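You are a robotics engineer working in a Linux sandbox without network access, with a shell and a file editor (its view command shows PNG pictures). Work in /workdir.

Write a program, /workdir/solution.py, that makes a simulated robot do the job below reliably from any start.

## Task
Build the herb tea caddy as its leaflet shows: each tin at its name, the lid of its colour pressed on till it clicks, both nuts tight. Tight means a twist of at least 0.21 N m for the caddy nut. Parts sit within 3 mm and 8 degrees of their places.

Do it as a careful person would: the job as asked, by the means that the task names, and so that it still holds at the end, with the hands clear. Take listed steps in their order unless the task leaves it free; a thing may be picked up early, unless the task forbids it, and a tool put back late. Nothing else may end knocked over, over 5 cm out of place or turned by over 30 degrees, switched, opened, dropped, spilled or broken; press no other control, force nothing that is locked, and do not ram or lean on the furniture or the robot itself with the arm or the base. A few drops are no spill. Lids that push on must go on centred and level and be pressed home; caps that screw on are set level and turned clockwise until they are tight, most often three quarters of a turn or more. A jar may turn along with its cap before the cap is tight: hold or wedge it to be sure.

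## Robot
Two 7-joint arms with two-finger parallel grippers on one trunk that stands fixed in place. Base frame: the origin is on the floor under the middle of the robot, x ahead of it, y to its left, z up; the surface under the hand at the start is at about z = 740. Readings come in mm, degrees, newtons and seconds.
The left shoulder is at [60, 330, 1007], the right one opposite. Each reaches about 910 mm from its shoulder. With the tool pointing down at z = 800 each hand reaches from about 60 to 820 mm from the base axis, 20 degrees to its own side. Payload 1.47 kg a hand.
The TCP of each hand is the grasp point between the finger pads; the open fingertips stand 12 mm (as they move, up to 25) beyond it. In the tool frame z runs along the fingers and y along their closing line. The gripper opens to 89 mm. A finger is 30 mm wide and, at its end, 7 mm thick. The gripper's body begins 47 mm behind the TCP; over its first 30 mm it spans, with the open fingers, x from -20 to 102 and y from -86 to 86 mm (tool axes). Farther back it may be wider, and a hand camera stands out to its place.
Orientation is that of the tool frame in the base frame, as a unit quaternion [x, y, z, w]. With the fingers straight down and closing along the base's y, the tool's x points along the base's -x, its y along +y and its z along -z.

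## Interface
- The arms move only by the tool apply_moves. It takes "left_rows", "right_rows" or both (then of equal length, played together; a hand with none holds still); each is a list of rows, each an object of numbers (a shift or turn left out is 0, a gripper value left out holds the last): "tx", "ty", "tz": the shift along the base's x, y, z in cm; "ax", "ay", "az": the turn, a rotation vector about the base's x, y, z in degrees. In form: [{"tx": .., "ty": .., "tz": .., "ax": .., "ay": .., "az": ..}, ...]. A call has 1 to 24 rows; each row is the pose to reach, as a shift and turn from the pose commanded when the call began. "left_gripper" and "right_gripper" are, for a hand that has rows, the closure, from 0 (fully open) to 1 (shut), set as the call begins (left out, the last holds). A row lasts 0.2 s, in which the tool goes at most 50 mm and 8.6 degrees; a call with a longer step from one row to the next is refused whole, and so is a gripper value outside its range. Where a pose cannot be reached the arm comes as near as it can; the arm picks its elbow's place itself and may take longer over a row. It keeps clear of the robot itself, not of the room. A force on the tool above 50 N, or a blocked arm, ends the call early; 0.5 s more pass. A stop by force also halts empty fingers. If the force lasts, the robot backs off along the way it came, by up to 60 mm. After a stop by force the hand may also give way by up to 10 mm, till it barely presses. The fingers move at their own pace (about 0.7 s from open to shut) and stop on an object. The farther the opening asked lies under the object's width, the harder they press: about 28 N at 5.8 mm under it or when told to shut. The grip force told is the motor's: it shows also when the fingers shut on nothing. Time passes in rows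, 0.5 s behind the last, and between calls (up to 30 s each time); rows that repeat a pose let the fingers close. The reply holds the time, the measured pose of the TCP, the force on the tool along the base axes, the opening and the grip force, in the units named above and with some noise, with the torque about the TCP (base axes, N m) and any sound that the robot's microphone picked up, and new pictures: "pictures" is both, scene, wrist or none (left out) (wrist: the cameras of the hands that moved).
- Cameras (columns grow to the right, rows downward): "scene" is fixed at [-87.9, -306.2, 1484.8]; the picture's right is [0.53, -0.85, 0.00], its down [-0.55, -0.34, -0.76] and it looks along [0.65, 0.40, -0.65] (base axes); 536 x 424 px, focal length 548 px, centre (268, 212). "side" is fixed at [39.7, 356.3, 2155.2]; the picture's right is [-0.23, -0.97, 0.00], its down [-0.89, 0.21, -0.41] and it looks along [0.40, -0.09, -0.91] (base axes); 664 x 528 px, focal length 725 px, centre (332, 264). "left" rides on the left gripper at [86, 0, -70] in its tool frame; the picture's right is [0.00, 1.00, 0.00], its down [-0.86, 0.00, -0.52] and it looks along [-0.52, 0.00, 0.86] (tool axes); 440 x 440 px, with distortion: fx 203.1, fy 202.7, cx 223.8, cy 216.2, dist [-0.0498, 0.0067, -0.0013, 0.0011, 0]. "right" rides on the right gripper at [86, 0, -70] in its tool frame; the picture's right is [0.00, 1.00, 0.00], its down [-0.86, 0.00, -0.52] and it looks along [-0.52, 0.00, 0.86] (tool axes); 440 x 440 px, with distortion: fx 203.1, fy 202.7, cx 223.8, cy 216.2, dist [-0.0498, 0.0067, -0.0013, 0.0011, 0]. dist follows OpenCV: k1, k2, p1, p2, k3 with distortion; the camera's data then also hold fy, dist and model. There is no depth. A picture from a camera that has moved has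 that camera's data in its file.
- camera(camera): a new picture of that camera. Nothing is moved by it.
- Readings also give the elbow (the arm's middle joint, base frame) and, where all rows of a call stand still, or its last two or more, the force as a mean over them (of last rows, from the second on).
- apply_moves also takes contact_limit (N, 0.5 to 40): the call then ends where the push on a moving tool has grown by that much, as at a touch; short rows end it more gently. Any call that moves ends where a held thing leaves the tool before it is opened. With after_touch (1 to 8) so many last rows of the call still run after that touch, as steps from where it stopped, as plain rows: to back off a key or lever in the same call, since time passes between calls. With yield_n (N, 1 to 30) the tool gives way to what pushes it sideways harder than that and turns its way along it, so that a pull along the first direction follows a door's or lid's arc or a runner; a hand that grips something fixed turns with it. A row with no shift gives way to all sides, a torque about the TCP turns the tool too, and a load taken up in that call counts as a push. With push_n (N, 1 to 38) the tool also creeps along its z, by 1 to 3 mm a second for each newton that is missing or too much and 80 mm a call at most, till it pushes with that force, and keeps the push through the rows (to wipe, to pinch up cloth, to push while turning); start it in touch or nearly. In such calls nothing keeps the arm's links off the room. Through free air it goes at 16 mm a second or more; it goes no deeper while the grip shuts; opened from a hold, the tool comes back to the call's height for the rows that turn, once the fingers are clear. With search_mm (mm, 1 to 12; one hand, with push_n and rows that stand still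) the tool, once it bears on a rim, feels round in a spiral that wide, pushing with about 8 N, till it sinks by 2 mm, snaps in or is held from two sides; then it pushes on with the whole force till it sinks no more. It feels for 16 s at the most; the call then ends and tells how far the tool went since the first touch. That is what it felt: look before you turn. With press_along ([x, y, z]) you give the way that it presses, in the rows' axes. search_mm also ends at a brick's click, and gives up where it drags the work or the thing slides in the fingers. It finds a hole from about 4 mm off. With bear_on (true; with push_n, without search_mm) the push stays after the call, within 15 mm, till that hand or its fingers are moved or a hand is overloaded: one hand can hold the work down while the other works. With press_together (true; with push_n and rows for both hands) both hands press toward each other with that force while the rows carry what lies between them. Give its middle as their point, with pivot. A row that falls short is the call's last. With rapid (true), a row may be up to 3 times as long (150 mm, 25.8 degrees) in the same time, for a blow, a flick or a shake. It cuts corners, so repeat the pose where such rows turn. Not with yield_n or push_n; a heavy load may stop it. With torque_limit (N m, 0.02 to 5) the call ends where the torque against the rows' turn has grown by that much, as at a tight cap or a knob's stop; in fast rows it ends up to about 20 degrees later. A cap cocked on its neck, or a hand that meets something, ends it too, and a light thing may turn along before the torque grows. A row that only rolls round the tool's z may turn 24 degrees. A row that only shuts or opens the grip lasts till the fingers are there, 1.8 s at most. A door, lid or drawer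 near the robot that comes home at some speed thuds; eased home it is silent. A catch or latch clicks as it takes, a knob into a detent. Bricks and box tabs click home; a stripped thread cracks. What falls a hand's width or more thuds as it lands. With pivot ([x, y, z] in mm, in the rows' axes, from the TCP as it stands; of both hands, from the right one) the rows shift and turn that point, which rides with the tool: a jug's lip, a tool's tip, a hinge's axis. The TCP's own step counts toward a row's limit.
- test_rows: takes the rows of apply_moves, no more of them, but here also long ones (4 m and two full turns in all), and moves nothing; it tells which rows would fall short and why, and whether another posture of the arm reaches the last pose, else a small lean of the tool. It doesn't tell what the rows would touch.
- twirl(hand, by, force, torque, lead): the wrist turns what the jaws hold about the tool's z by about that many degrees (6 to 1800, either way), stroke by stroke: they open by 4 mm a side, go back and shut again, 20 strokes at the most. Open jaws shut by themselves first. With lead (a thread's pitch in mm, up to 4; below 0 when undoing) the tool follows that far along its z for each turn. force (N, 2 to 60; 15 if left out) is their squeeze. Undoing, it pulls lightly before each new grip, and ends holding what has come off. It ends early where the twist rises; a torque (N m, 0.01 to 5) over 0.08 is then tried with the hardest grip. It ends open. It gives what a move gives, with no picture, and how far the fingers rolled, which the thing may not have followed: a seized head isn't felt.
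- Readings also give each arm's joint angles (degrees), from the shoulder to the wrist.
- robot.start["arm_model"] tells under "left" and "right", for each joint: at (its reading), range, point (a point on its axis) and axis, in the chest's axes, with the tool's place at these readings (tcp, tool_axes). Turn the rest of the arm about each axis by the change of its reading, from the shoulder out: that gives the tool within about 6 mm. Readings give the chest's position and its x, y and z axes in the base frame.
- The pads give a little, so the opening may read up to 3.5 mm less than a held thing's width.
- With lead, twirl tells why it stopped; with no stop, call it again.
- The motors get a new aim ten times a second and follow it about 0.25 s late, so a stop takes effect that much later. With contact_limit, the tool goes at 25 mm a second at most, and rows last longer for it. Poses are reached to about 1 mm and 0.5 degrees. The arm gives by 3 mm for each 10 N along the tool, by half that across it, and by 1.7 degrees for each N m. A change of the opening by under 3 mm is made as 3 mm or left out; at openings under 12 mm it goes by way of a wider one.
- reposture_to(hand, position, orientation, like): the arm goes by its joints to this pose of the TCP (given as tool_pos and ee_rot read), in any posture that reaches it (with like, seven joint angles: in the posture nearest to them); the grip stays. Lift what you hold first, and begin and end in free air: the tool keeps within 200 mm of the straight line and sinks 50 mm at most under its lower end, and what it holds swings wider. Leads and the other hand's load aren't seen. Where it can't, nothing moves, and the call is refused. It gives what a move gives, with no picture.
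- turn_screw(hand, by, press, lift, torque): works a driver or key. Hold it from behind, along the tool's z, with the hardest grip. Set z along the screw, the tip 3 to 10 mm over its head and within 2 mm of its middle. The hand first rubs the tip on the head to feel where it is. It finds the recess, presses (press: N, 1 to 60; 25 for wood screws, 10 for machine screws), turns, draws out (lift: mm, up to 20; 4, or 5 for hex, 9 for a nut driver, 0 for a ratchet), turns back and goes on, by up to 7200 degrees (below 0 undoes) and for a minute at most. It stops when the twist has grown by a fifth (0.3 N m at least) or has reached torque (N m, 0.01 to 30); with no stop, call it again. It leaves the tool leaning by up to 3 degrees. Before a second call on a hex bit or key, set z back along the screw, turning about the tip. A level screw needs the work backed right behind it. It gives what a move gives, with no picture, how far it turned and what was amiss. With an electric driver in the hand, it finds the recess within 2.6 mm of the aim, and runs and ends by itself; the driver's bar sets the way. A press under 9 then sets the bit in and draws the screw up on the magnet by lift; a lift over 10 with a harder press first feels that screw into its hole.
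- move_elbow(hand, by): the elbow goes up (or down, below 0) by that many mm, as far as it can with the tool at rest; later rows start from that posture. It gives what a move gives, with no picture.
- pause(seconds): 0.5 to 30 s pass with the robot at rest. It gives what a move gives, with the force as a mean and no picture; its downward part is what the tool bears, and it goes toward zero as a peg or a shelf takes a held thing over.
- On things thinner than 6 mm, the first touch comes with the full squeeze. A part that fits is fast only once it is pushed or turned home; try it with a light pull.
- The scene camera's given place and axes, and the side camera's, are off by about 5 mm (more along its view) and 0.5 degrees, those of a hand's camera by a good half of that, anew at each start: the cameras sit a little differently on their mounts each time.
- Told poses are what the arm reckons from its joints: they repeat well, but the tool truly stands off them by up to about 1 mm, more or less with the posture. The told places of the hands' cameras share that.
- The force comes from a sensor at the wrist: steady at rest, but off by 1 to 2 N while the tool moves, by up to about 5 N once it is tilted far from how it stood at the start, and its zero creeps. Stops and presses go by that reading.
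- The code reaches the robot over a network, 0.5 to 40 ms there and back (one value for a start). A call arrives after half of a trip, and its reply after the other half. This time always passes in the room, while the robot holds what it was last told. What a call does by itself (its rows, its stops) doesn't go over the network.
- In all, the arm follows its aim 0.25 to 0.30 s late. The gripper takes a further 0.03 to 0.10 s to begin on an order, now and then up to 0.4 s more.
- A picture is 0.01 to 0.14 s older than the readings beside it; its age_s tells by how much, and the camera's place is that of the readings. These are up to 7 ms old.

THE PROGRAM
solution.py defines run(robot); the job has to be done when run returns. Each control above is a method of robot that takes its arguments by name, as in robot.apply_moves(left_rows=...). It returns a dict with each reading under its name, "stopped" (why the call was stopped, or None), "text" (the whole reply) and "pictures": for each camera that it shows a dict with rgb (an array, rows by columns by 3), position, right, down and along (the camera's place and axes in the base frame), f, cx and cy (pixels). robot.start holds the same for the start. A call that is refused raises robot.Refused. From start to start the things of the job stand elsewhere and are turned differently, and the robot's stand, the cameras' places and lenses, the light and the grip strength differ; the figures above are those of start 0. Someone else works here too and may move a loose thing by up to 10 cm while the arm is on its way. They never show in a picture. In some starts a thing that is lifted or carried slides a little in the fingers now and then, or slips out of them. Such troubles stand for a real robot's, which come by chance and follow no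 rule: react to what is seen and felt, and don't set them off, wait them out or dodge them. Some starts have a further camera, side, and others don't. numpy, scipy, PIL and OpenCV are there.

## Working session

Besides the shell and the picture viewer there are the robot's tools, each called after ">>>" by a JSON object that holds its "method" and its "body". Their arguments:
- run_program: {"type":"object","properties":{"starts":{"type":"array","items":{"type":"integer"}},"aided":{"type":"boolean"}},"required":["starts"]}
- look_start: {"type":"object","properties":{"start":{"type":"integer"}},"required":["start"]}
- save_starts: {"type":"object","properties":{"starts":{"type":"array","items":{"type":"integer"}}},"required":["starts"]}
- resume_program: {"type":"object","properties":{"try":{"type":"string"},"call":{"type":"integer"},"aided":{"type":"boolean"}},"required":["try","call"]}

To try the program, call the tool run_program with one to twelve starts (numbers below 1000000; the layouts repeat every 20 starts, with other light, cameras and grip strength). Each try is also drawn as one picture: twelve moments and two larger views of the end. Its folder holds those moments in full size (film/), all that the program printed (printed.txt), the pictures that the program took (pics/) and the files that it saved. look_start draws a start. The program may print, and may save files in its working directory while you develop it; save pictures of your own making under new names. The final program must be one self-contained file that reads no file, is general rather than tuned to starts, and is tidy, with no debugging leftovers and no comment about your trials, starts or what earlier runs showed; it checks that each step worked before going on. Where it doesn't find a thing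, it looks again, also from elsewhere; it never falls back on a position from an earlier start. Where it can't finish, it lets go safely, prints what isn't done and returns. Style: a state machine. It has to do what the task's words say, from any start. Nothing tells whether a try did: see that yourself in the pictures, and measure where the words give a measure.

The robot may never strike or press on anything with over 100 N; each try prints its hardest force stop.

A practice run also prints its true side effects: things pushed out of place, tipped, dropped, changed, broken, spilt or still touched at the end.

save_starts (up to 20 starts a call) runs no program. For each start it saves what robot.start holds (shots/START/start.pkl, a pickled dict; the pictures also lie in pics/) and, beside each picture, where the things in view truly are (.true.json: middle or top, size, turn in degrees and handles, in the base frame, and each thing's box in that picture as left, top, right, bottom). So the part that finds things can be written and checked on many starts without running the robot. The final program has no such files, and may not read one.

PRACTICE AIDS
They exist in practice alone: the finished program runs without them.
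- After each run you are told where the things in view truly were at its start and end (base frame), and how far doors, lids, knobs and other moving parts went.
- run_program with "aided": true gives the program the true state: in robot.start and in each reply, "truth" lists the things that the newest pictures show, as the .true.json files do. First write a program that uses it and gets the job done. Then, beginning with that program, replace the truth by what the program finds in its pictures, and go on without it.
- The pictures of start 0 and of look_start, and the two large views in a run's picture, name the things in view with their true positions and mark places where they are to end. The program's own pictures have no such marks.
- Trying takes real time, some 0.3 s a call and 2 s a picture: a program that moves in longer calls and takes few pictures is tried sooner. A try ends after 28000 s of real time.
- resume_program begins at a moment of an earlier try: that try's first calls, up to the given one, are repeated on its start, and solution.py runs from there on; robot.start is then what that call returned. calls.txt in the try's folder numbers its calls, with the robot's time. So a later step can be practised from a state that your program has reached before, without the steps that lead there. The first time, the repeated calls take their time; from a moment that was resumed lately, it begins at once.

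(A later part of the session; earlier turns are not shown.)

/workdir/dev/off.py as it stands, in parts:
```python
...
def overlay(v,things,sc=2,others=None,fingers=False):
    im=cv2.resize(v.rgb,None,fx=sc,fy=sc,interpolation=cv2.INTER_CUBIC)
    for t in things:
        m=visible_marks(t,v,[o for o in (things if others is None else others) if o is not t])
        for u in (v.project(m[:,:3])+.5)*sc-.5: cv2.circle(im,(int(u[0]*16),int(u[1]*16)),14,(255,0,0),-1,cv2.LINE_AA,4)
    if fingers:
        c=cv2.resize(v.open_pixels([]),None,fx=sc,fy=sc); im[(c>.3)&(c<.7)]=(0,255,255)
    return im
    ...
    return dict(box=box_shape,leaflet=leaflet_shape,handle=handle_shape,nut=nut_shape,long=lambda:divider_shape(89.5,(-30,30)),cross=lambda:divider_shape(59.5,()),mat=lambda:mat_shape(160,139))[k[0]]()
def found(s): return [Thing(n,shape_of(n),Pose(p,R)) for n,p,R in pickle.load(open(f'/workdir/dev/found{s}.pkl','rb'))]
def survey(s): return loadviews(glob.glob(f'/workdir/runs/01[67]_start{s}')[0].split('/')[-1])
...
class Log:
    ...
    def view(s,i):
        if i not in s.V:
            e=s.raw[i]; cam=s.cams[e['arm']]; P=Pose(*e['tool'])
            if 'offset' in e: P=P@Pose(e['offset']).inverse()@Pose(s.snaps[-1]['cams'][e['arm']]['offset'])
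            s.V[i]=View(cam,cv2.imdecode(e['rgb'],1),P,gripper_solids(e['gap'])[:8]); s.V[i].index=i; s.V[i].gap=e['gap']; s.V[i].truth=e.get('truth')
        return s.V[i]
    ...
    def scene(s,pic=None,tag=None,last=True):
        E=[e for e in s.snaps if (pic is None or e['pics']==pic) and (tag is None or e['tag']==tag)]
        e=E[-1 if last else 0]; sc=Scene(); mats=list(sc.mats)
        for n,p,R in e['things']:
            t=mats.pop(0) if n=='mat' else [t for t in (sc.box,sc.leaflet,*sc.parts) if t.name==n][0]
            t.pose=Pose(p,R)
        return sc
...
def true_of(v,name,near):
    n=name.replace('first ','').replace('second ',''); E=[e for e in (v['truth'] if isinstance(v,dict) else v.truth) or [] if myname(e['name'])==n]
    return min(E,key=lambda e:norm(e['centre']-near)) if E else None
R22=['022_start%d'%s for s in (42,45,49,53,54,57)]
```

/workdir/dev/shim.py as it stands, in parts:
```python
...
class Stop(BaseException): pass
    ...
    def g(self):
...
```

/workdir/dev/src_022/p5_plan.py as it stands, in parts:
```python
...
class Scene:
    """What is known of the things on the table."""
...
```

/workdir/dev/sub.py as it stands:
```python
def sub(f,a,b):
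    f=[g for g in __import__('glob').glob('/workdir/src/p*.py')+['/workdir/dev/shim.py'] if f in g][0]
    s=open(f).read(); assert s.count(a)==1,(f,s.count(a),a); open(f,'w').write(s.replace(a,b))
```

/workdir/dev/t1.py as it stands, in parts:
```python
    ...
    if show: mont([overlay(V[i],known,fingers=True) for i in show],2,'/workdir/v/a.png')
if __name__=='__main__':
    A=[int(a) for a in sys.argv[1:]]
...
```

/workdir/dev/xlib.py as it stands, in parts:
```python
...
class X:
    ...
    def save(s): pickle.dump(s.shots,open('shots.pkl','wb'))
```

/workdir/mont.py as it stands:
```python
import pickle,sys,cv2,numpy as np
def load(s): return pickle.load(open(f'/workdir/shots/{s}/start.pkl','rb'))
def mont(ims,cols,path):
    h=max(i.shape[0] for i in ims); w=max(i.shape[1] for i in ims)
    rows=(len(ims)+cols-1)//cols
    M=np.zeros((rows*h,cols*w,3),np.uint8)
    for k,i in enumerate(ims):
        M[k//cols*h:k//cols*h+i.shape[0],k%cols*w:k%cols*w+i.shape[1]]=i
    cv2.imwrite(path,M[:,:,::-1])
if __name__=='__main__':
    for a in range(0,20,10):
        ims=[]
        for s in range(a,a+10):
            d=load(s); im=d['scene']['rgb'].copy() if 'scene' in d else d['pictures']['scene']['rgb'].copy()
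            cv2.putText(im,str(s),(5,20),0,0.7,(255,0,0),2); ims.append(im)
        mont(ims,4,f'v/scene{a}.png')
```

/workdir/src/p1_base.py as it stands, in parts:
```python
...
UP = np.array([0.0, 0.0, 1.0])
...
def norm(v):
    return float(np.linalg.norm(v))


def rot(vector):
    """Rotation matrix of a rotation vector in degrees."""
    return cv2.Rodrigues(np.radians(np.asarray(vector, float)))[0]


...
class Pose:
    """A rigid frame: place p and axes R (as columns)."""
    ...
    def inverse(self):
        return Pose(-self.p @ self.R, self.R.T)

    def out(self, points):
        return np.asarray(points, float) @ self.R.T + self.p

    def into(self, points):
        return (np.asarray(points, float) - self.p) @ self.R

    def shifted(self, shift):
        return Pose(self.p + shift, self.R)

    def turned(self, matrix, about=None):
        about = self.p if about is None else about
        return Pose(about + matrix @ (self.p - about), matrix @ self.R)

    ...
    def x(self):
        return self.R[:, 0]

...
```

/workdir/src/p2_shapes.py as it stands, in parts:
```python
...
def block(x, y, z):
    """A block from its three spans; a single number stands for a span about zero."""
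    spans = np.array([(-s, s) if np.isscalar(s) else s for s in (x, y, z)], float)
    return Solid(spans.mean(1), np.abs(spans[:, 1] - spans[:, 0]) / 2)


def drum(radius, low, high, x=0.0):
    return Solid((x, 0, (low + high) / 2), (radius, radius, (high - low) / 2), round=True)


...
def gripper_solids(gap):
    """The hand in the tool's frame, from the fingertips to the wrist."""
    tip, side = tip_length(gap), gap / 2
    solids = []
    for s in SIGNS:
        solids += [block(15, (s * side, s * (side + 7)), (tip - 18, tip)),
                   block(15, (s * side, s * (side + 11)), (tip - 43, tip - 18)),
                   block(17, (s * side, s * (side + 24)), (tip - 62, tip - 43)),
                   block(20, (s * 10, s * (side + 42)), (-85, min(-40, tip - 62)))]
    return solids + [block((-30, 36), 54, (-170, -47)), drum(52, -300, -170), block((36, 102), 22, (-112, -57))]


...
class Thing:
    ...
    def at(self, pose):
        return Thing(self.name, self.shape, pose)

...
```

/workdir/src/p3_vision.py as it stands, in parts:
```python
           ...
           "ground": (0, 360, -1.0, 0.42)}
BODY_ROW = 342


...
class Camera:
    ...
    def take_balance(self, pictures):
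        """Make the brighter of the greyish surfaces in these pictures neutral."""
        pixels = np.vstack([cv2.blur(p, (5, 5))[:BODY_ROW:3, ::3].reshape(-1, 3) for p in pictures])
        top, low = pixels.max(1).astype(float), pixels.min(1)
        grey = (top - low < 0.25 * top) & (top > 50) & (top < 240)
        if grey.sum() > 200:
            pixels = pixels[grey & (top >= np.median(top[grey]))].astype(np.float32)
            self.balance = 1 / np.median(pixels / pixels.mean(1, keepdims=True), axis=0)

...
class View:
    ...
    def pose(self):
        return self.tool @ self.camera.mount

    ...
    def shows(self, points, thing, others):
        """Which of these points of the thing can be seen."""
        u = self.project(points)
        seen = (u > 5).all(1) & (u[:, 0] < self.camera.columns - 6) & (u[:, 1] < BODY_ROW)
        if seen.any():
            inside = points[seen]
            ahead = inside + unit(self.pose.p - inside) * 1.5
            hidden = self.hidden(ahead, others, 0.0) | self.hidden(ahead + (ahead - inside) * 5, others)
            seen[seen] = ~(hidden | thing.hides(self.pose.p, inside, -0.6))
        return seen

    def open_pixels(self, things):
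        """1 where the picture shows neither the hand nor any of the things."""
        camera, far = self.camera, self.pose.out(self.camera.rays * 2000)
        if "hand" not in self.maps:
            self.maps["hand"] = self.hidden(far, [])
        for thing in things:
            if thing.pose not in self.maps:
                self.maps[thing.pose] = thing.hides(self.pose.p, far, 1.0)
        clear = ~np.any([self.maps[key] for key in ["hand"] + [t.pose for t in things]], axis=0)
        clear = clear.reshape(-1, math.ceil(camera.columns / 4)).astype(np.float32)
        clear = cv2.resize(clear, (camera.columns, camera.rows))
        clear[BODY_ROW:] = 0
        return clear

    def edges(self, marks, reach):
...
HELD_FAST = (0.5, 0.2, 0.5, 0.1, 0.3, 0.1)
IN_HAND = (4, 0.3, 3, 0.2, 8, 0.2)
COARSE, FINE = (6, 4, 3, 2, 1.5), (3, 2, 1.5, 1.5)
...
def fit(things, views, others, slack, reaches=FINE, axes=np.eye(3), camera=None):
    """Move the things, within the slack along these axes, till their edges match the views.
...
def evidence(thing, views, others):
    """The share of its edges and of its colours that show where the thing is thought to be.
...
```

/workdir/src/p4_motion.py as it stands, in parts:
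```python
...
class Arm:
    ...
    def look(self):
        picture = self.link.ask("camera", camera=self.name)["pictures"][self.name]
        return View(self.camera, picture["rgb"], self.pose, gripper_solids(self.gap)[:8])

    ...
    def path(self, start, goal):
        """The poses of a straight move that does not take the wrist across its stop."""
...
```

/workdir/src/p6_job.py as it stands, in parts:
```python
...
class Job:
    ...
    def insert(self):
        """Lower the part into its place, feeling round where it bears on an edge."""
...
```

View /tmp/a.png

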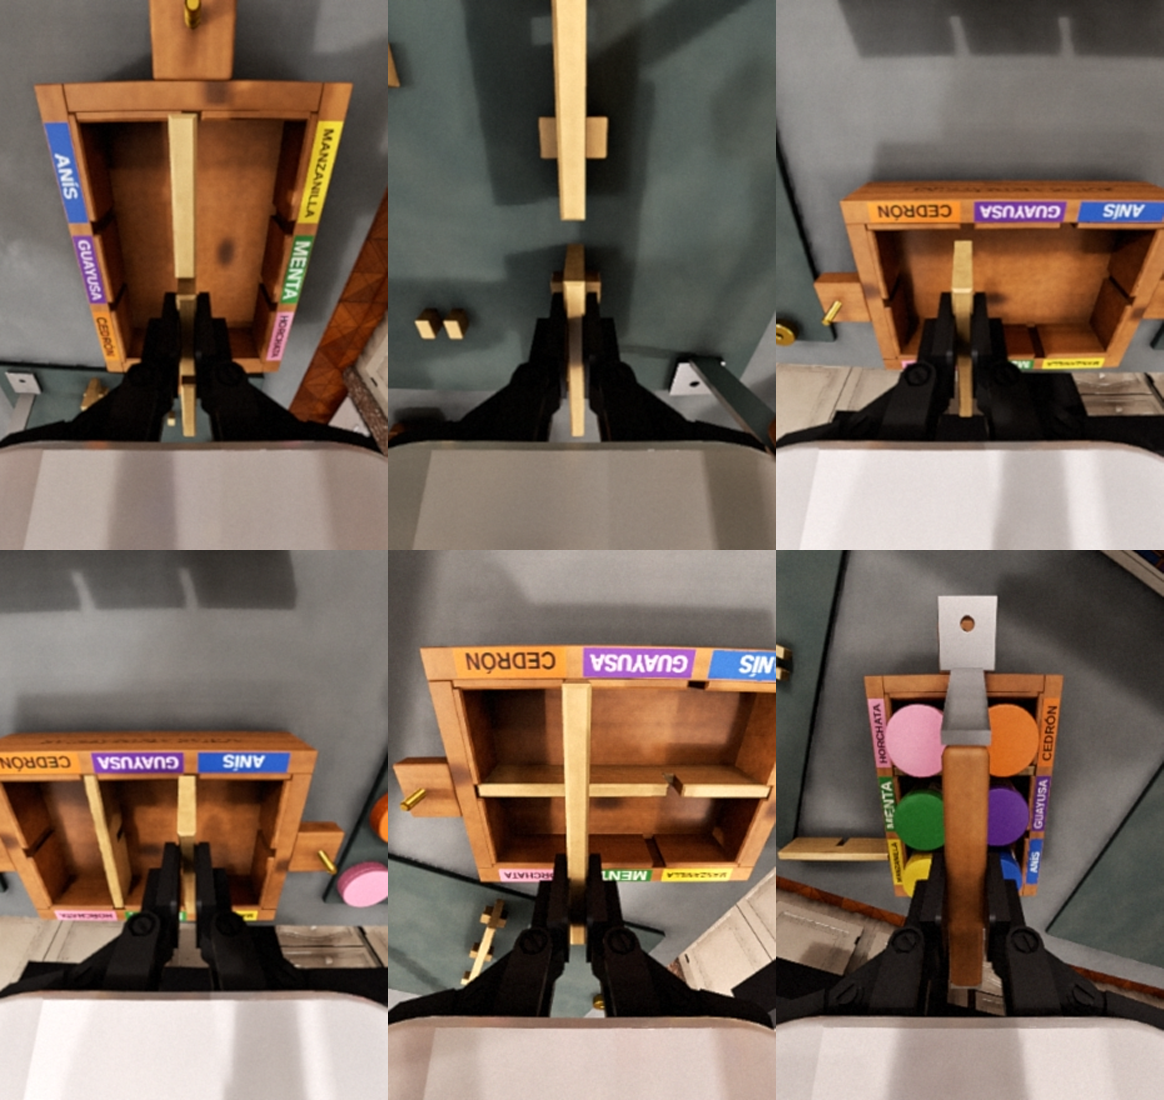

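```bash
cd /workdir && export OMP_NUM_THREADS=1; grep -n BODY_ROW src/*.py; cat > /tmp/e.py <<'EOF'
import sys,re; sys.path.insert(0,'/workdir/dev')
from sub import sub
sub('p2','''[block((-30, 36), 54, (-170, -47)), drum(52, -300, -170), block((36, 102), 22, (-112, -57))]''','''[block((-30, 25), 54, (-170, -47)), drum(52, -300, -170), block((25, 102), 22, (-112, -57))]''')
sub('p3','''BODY_ROW = 342
''','')
sub('p3','''[:BODY_ROW:3, ::3]''','''[:self.rows * 3 // 4:3, ::3]''')
sub('p3','''(u[:, 0] < self.camera.columns - 6) & (u[:, 1] < BODY_ROW)''','''(u < np.subtract(self.rgb.shape[1::-1], 6)).all(1)''')
sub('p3','''        clear = cv2.resize(clear, (camera.columns, camera.rows))
        clear[BODY_ROW:] = 0
        return clear
''','''        return cv2.resize(clear, (camera.columns, camera.rows))
''')
sub('p4','gripper_solids(self.gap)[:8])','gripper_solids(self.gap)[:9])')
EOF
python /tmp/e.py; sed -i 's/gripper_solids(e\[.gap.\])\[:8\]/gripper_solids(e["gap"])[:9]/' dev/off.py; cat > /tmp/a.py <<'EOF'
import sys; sys.path.insert(0,'/workdir/dev')
from off import *
from PIL import Image
ims=[]
for s,i in ((54,18),(42,30),(53,50),(57,3),(45,17),(49,135)):
    L=Log('022_start%d'%s); v=L.view(i); im=overlay(v,[],1,fingers=True); ims.append(im[200:])
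Image.fromarray(np.vstack([np.hstack(ims[:2]),np.hstack(ims[2:4]),np.hstack(ims[4:])])).save('/tmp/a.png')
EOF
python /tmp/a.py
```

```text
src/p3_vision.py:13:BODY_ROW = 342
src/p3_vision.py:43:        pixels = np.vstack([cv2.blur(p, (5, 5))[:BODY_ROW:3, ::3].reshape(-1, 3) for p in pictures])
src/p3_vision.py:97:        seen = (u > 5).all(1) & (u[:, 0] < self.camera.columns - 6) & (u[:, 1] < BODY_ROW)
src/p3_vision.py:116:        clear[BODY_ROW:] = 0
```

View /tmp/a.png

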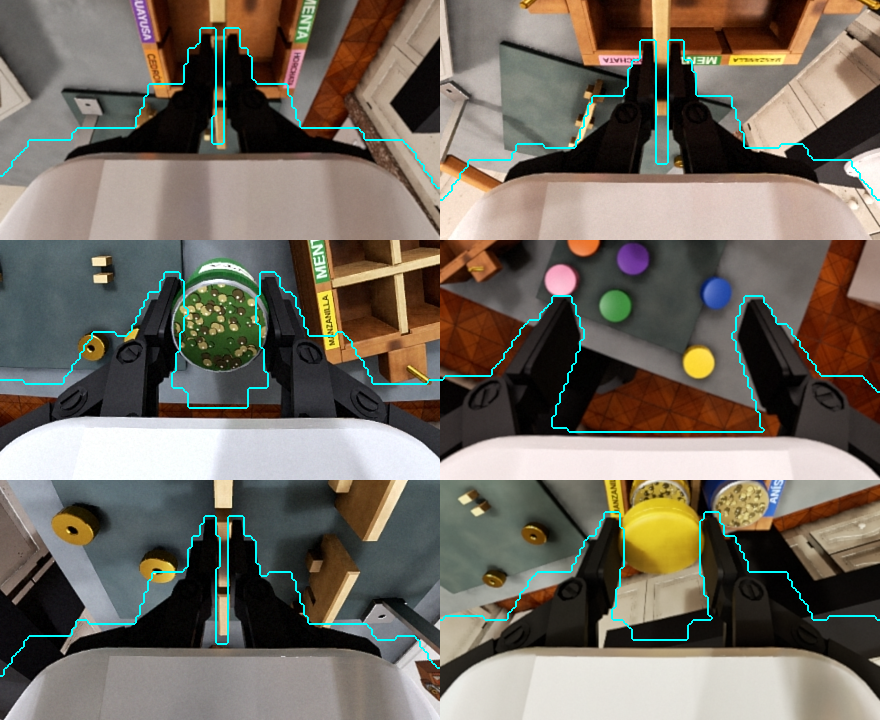

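```bash
cd /workdir && export OMP_NUM_THREADS=1; sed -i 's/block((-30, 25), 54/block((-30, 22), 54/; s/block((25, 102), 22/block((22, 102), 22/' src/p2_shapes.py; cat > dev/h1.py <<'EOF'
import sys; sys.path.insert(0,'/workdir/dev')
from off import *
def cases(runs):
    for r in runs:
        L=Log(r)
        for i,e in L.raw.items():
            if e['state'][0]=='aim' and e['held'] and L.raw[i-1]['state'][0]=='pick':
                n,p,R=e['held']; v=L.view(i); g=L.view(i-1)
                S=[s for s in L.snaps if s['pics']==i]
                if not S: continue
                sc=L.scene(pic=i,last=False); part=[q for q in sc.parts if q.name==n][0]
                part.pose=g.tool@Pose(p,R); q=true_of(g,n,part.middle)
                if q: part.pose=part.pose.shifted(q['centre']+UP*.6-part.middle)
                else: fit([part],[g],sc.others(part),(3,.2,3,.1,.1,.1),COARSE,g.tool.R)
                hold=g.tool.inverse()@part.pose; hold.p[1]=0
                part.pose=v.tool@hold
                yield L,i,v,sc,part,true_of(v,n,part.middle)
if __name__=='__main__':
  for L,i,v,sc,part,q in cases(R22):
    if sys.argv[1] not in part.name: continue
    tool,others=v.tool,sc.others(part); t0=time.time()
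    def tried(start,slack):
        t=part.at(start); fit([t],[v],others,slack,COARSE,tool.R); e,c=evidence(t,[v],others); return e*(.5+.5*c),t.pose,e,c
    fast=tried(part.pose,HELD_FAST)
    slid=max((tried(part.pose.turned(rot(tool.y*a),tool.p).shifted(-UP*d),IN_HAND) for d in (0,4,8,14) for a in (0,-6,6,-14,14,-22,22)),key=first_item)
    def rep(x):
        t=part.at(x[1]); d=(t.middle-q['centre']-UP*.6)@tool.R if q else np.zeros(3)
        return 'e%.2f c%.2f err[%4.1f %4.1f] t%4.1f'%(x[2],x[3],d[0],d[2],t.tilt)
    m=(slid[1].out(part.pose.into(tool.p))-tool.p)@tool.R
    print(L.start,'v%-3d %-12s x%3.0f'%(i,part.name[:12],tool.into(part.pose.p)[0]),'true t%-2s'%(q and q['tilt']),'| fast',rep(fast),'| slid',rep(slid),'move[%4.1f %4.1f] ratio %.2f'%(m[0],m[2],slid[0]/max(fast[0],.01)))
EOF
python dev/h1.py divider; python dev/h1.py handle
```

```text
42 v20  long divider x  1 true t0  | fast e0.78 c0.81 err[-0.1 -0.1] t 0.4 | slid e0.82 c0.81 err[-0.0  0.2] t 0.0 move[ 0.6  0.5] ratio 1.05
42 v30  first cross  x 27 true t0  | fast e0.81 c0.86 err[ 0.3 -0.7] t 0.1 | slid e0.86 c1.00 err[-1.1 13.1] t 2.7 move[-0.5 12.7] ratio 1.13
42 v36  second cross x 27 true t0  | fast e0.85 c0.85 err[-0.5  0.1] t 0.2 | slid e0.85 c0.87 err[-0.6  0.5] t 0.4 move[-0.2  0.4] ratio 1.01
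45 v18  long divider x -0 true t1  | fast e0.75 c0.68 err[ 0.0  0.2] t 0.1 | slid e0.81 c0.71 err[ 0.0  0.9] t 0.3 move[-0.3  1.2] ratio 1.10
45 v24  first cross  x-27 true t0  | fast e0.58 c0.58 err[-0.9 -0.8] t 0.2 | slid e0.87 c0.61 err[ 1.5  3.2] t 3.9 move[ 0.9  2.4] ratio 1.54
45 v30  second cross x-27 true t0  | fast e0.69 c0.65 err[ 0.0 -0.1] t 0.2 | slid e0.86 c0.66 err[ 0.5  0.4] t 0.2 move[ 0.7  0.7] ratio 1.25
49 v20  long divider x -0 true t0  | fast e0.69 c0.89 err[-0.7  0.1] t 0.2 | slid e0.74 c0.90 err[-0.8 -0.1] t 0.3 move[ 0.4 -0.1] ratio 1.08
49 v26  first cross  x-25 true t0  | fast e0.72 c0.60 err[ 0.2  0.1] t 0.3 | slid e0.64 c0.81 err[ 3.3  6.0] t 8.4 move[-0.2  2.8] ratio 1.01
49 v32  second cross x-25 true t0  | fast e0.67 c0.76 err[-0.4 -0.4] t 0.1 | slid e0.71 c0.76 err[ 0.0 -0.0] t 0.3 move[ 0.6  0.4] ratio 1.06
53 v20  long divider x  1 true t0  | fast e0.77 c0.76 err[ 0.1 -0.4] t 0.4 | slid e0.86 c0.81 err[-0.4  0.4] t 0.2 move[-0.5  1.1] ratio 1.16
53 v26  first cross  x-26 true t1  | fast e0.72 c0.73 err[-0.5 -0.7] t 0.1 | slid e0.73 c0.84 err[ 0.2  3.8] t 3.0 move[-0.5  3.3] ratio 1.08
53 v32  second cross x-26 true t1  | fast e0.73 c0.75 err[-0.6  0.2] t 0.2 | slid e0.82 c0.82 err[ 1.5  3.5] t 3.6 move[ 0.7  1.8] ratio 1.17
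54 v18  long divider x -2 true t0  | fast e0.52 c0.61 err[-0.2 -2.1] t 0.4 | slid e0.80 c0.86 err[-2.2  2.5] t 0.9 move[-1.5  4.6] ratio 1.76
54 v26  first cross  x-28 true t7  | fast e0.38 c0.73 err[-0.4 -5.6] t 0.2 | slid e0.76 c0.81 err[ 8.0 10.3] t20.4 move[-1.5  7.5] ratio 2.09
54 v33  second cross x-28 true t22 | fast e0.38 c0.45 err[-4.0 -32.3] t 0.3 | slid e0.65 c0.49 err[ 2.9 -12.5] t18.6 move[-2.0 12.0] ratio 1.75
57 v18  long divider x -1 true t1  | fast e0.62 c0.69 err[-0.2  0.1] t 0.5 | slid e0.72 c0.75 err[ 0.8  4.1] t 4.0 move[-0.3  4.4] ratio 1.21
57 v24  first cross  x-28 true t4  | fast e0.56 c0.78 err[-1.5 -4.4] t 0.2 | slid e0.63 c0.85 err[ 0.3 -1.4] t 3.7 move[ 0.0  1.0] ratio 1.17
57 v34  second cross x-27 true t1  | fast e0.71 c0.84 err[-1.4  0.3] t 0.2 | slid e0.79 c0.84 err[-0.7  0.5] t 0.4 move[ 1.0  0.5] ratio 1.11
42 v182 handle       x  1 true t0  | fast e0.81 c0.64 err[ 0.2 -0.5] t 0.1 | slid e0.87 c0.62 err[ 1.7  1.0] t 1.2 move[ 2.5  1.8] ratio 1.07
45 v157 handle       x -0 true t0  | fast e0.78 c0.42 err[ 0.2  0.3] t 0.1 | slid e0.83 c0.46 err[ 0.0  1.0] t 0.6 move[-0.7  0.7] ratio 1.09
49 v193 handle       x  2 true t0  | fast e0.87 c0.49 err[ 0.5  0.4] t 0.3 | slid e0.80 c0.60 err[ 1.7  5.1] t 0.4 move[ 1.1  4.9] ratio 0.99
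53 v176 handle       x 17 true t1  | fast e0.69 c0.59 err[-0.7  0.8] t 0.2 | slid e0.78 c0.65 err[-0.1  2.6] t 1.0 move[-0.3  2.4] ratio 1.16
54 v167 handle       x -2 true t1  | fast e0.80 c0.46 err[ 0.5  0.1] t 0.2 | slid e0.82 c0.52 err[ 0.3  1.2] t 0.6 move[-0.6  1.1] ratio 1.07
57 v156 handle       x -0 true t1  | fast e0.65 c0.53 err[ 1.1  0.3] t 0.2 | slid e0.78 c0.54 err[ 1.8  4.0] t 0.5 move[ 0.5  3.7] ratio 1.21
```

```bash
cd /workdir && export OMP_NUM_THREADS=1; cat > dev/h2.py <<'EOF'
import sys; sys.path.insert(0,'/workdir/dev')
from h1 import *
kind=sys.argv[1]; slack=eval(sys.argv[2]); E=[]
for L,i,v,sc,part,q in cases(R22):
    if kind not in part.name: continue
    tool,others=v.tool,sc.others(part); out=''
    for inj in (0,6):
        P=part.pose.shifted(UP*inj)
        def tried(start):
            t=part.at(start); fit([t],[v],others,slack,COARSE,tool.R); e,c=evidence(t,[v],others); return e*(.5+.5*c),t.pose,e,c
        x=max((tried(P.shifted(-UP*d)) for d in (0,3,6,9)),key=first_item)
        t=part.at(x[1]); d=(t.middle-q['centre']-UP*.6)@tool.R if q else (t.middle-part.middle)@tool.R
        out+=' | e%.2f c%.2f err[%4.1f %4.1f] t%4.1f'%(x[2],x[3],d[0],d[2],t.tilt); E.append([d[0],d[2],t.tilt-(q['tilt'] if q else 0),x[2],x[3]])
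    if max(abs(np.array(E[-2:])[:,:2]).ravel())>1.6 or abs(E[-1][2])>3 or E[-1][3]<.4: print(L.start,'v%-3d %-12s'%(i,part.name[:12]),'true t%-2s'%(q and q['tilt']),out)
np.set_printoptions(precision=2); print(kind,len(E)//2,'mean',np.mean(E,0),'sd',np.std(E,0))
EOF
for k in tin lid nut; do python dev/h2.py $k "(0.7,0.2,4,0.1,2,0.1)"; done
```

```text
42 v59  green tin    true t1   | e0.66 c0.86 err[-1.0 -1.7] t 1.8 | e0.66 c0.86 err[-1.0 -1.7] t 1.8
54 v63  yellow tin   true t1   | e0.60 c0.62 err[ 1.1 -1.3] t 1.0 | e0.63 c0.58 err[ 1.4 -1.7] t 0.7
54 v95  blue tin     true t1   | e0.66 c1.00 err[-2.0  3.7] t 4.3 | e0.65 c1.00 err[-1.7  3.1] t 3.5
tin 64 mean [-0.61 -0.11 -0.14  0.66  0.69] sd [0.56 0.76 0.75 0.07 0.08]
lid 47 mean [-0.3   0.17 -0.58  0.75  0.86] sd [0.42 0.51 1.01 0.07 0.06]
nut 19 mean [0.02 0.06 0.69 0.7  0.43] sd [0.16 0.16 0.46 0.06 0.1 ]
```

```bash
cd /workdir && export OMP_NUM_THREADS=1; cat > dev/h3.py <<'EOF'
# replay logged refits, compare with truth
import sys,collections; sys.path.insert(0,'/workdir/dev')
from off import *
def replays(runs):
  for r in runs:
    L=Log(r); prev=None
    for e in L.L:
        if e['kind']=='snap': prev=e
        if e['kind']!='refit' or prev is None: continue
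        sc=Scene(); mats=list(sc.mats); named={t.name:t for t in (sc.box,sc.leaflet,*sc.parts)}
        nxt=L.L[[k for k,x in enumerate(L.L) if x is e][0]+1]
        for n,p,R in nxt['things']: (mats.pop(0) if n=='mat' else named[n]).pose=Pose(p,R)
        t=named[e['name']]; t.pose=Pose(*e['before']); V=[L.view(i) for i in e['views']]; raw=L.raw[e['views'][-1]]
        yield L,sc,t,V,e['slack'],raw['state'][0],bool(raw['held'] and raw['held'][0]==t.name)
if __name__=='__main__':
  E=collections.defaultdict(list)
  for L,sc,t,V,slack,state,held in replays(sys.argv[2:] or R22):
    if held or t.name.split()[-1] not in sys.argv[1].split(','): continue
    q=true_of(V[-1],t.name,t.middle); others=sc.others(t)
    if q and norm(q['centre']-t.middle)>12: continue
    fit([t],V,others,slack,COARSE); e,c=evidence(t,V[-1:],others)
    d=(t.middle-q['centre']-UP*.6)@V[-1].tool.R if q else np.full(3,np.nan)
    E[t.name.split()[-1],state].append([*d,e,c])
    if norm(d[:2])>2 or e*(.5+.5*c)<.3: print(L.start,'v%d(%d)'%(V[-1].index,len(V)),state,t.name,'e%.2f c%.2f'%(e,c),d,'t%.0f/%s'%(t.tilt,q and q['tilt']))
  np.set_printoptions(precision=2)
  for k,v in sorted(E.items()): print(k,len(v),'mean',np.nanmean(v,0),'sd',np.nanstd(v,0))
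EOF
python dev/h3.py tin,lid,nut,divider,handle 2>&1 | grep -v -i warn
```

```text
  for k,v in sorted(E.items()): print(k,len(v),'mean',np.nanmean(v,0),'sd',np.nanstd(v,0))
  var = nanvar(a, axis=axis, dtype=dtype, out=out, ddof=ddof,
42 v61(1) set_down green tin e0.46 c0.99 [-3.2  0.1  4. ] t0/0
42 v114(1) set_down blue tin e0.83 c0.71 [-1.6  1.5  2. ] t0/0
42 v221(4) locate first nut e0.43 c0.37 [nan nan nan] t18/None
42 v221(1) locate first nut e0.39 c0.36 [nan nan nan] t20/None
42 v222(2) locate first nut e0.36 c0.43 [nan nan nan] t27/None
42 v222(1) locate first nut e0.37 c0.43 [nan nan nan] t20/None
42 v223(2) pick first nut e0.34 c0.38 [nan nan nan] t21/None
42 v223(1) pick first nut e0.33 c0.36 [nan nan nan] t20/None
53 v52(1) set_down green tin e0.75 c1.00 [-3.4 -0.1  4.1] t0/0
53 v86(1) set_down purple tin e0.63 c0.96 [-7.   0.2  7. ] t0/0
53 v87(2) locate purple tin e0.64 c0.91 [-5.7 -0.3  6. ] t4/0
54 v60(15) locate yellow tin e0.33 c0.70 [ 1.4 -1.2  0.3] t1/0
54 v65(1) set_down yellow tin e0.75 c0.73 [-3.1 -0.2  5.5] t0/0
54 v130(1) set_down yellow lid e0.92 c0.99 [ 2.1  0.  -3. ] t0/0
57 v31(15) locate second cross divider e0.19 c0.90 [0.9 1.2 0.3] t0/0
57 v137(1) aim purple tin e0.42 c0.00 [-2.8  0.4  0.5] t0/0
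57 v165(15) locate second nut e0.17 c0.53 [nan nan nan] t5/None
('divider', 'locate') 18 mean [0.33 0.37 0.03 0.88 0.85] sd [0.34 0.42 0.35 0.17 0.13]
('divider', 'pick') 18 mean [ 0.27  0.39 -0.07  0.69  0.85] sd [0.37 0.42 0.33 0.1  0.07]
('divider', 'verify') 14 mean [ 0.37  0.22 -0.92  0.88  0.82] sd [1.01 0.44 0.2  0.04 0.09]
('handle', 'locate') 6 mean [0.1  0.39 0.15 0.76 0.67] sd [0.24 0.39 0.26 0.08 0.05]
('handle', 'pick') 6 mean [0.09 0.43 0.08 0.68 0.47] sd [0.24 0.4  0.4  0.1  0.05]
('handle', 'verify') 6 mean [ 0.08 -0.29 -0.15  0.89  0.55] sd [0.19 0.4  0.21 0.03 0.05]
('lid', 'inspect') 186 mean [ 0.15  0.17 -0.15  0.81  0.92] sd [0.38 0.37 0.28 0.05 0.05]
('lid', 'locate') 51 mean [ 0.19 -0.22 -0.15  0.83  0.93] sd [0.55 0.41 0.61 0.07 0.09]
('lid', 'pick') 48 mean [ 0.13 -0.13 -0.21  0.77  0.9 ] sd [0.53 0.43 0.5  0.1  0.07]
('lid', 'set_down') 8 mean [ 0.72  0.58 -1.11  0.86  0.94] sd [0.72 0.4  1.4  0.06 0.11]
('lid', 'verify') 39 mean [ 0.4  -0.24 -0.57  0.82  0.94] sd [0.47 0.38 0.21 0.04 0.05]
('nut', 'locate') 55 mean [ nan  nan  nan 0.72 0.68] sd [ nan  nan  nan 0.15 0.15]
('nut', 'pick') 24 mean [ nan  nan  nan 0.64 0.63] sd [ nan  nan  nan 0.12 0.13]
('nut', 'set_down') 9 mean [ nan  nan  nan 0.66 0.64] sd [ nan  nan  nan 0.05 0.14]
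('nut', 'verify') 8 mean [ nan  nan  nan 0.75 0.72] sd [ nan  nan  nan 0.07 0.11]
('tin', 'aim') 40 mean [-0.57 -0.07  0.34  0.77  0.22] sd [0.55 0.4  0.52 0.08 0.23]
('tin', 'locate') 73 mean [ 0.15 -0.02  0.28  0.74  0.75] sd [0.99 0.42 1.15 0.11 0.1 ]
('tin', 'pick') 64 mean [ 0.11 -0.04 -0.29  0.66  0.71] sd [0.65 0.43 0.55 0.09 0.11]
('tin', 'set_down') 27 mean [-1.24  0.37  2.14  0.77  0.78] sd [1.54 0.49 1.73 0.1  0.12]
('tin', 'verify') 62 mean [ 0.01 -0.08 -0.03  0.79  0.36] sd [0.46 0.39 0.34 0.06 0.24]
```

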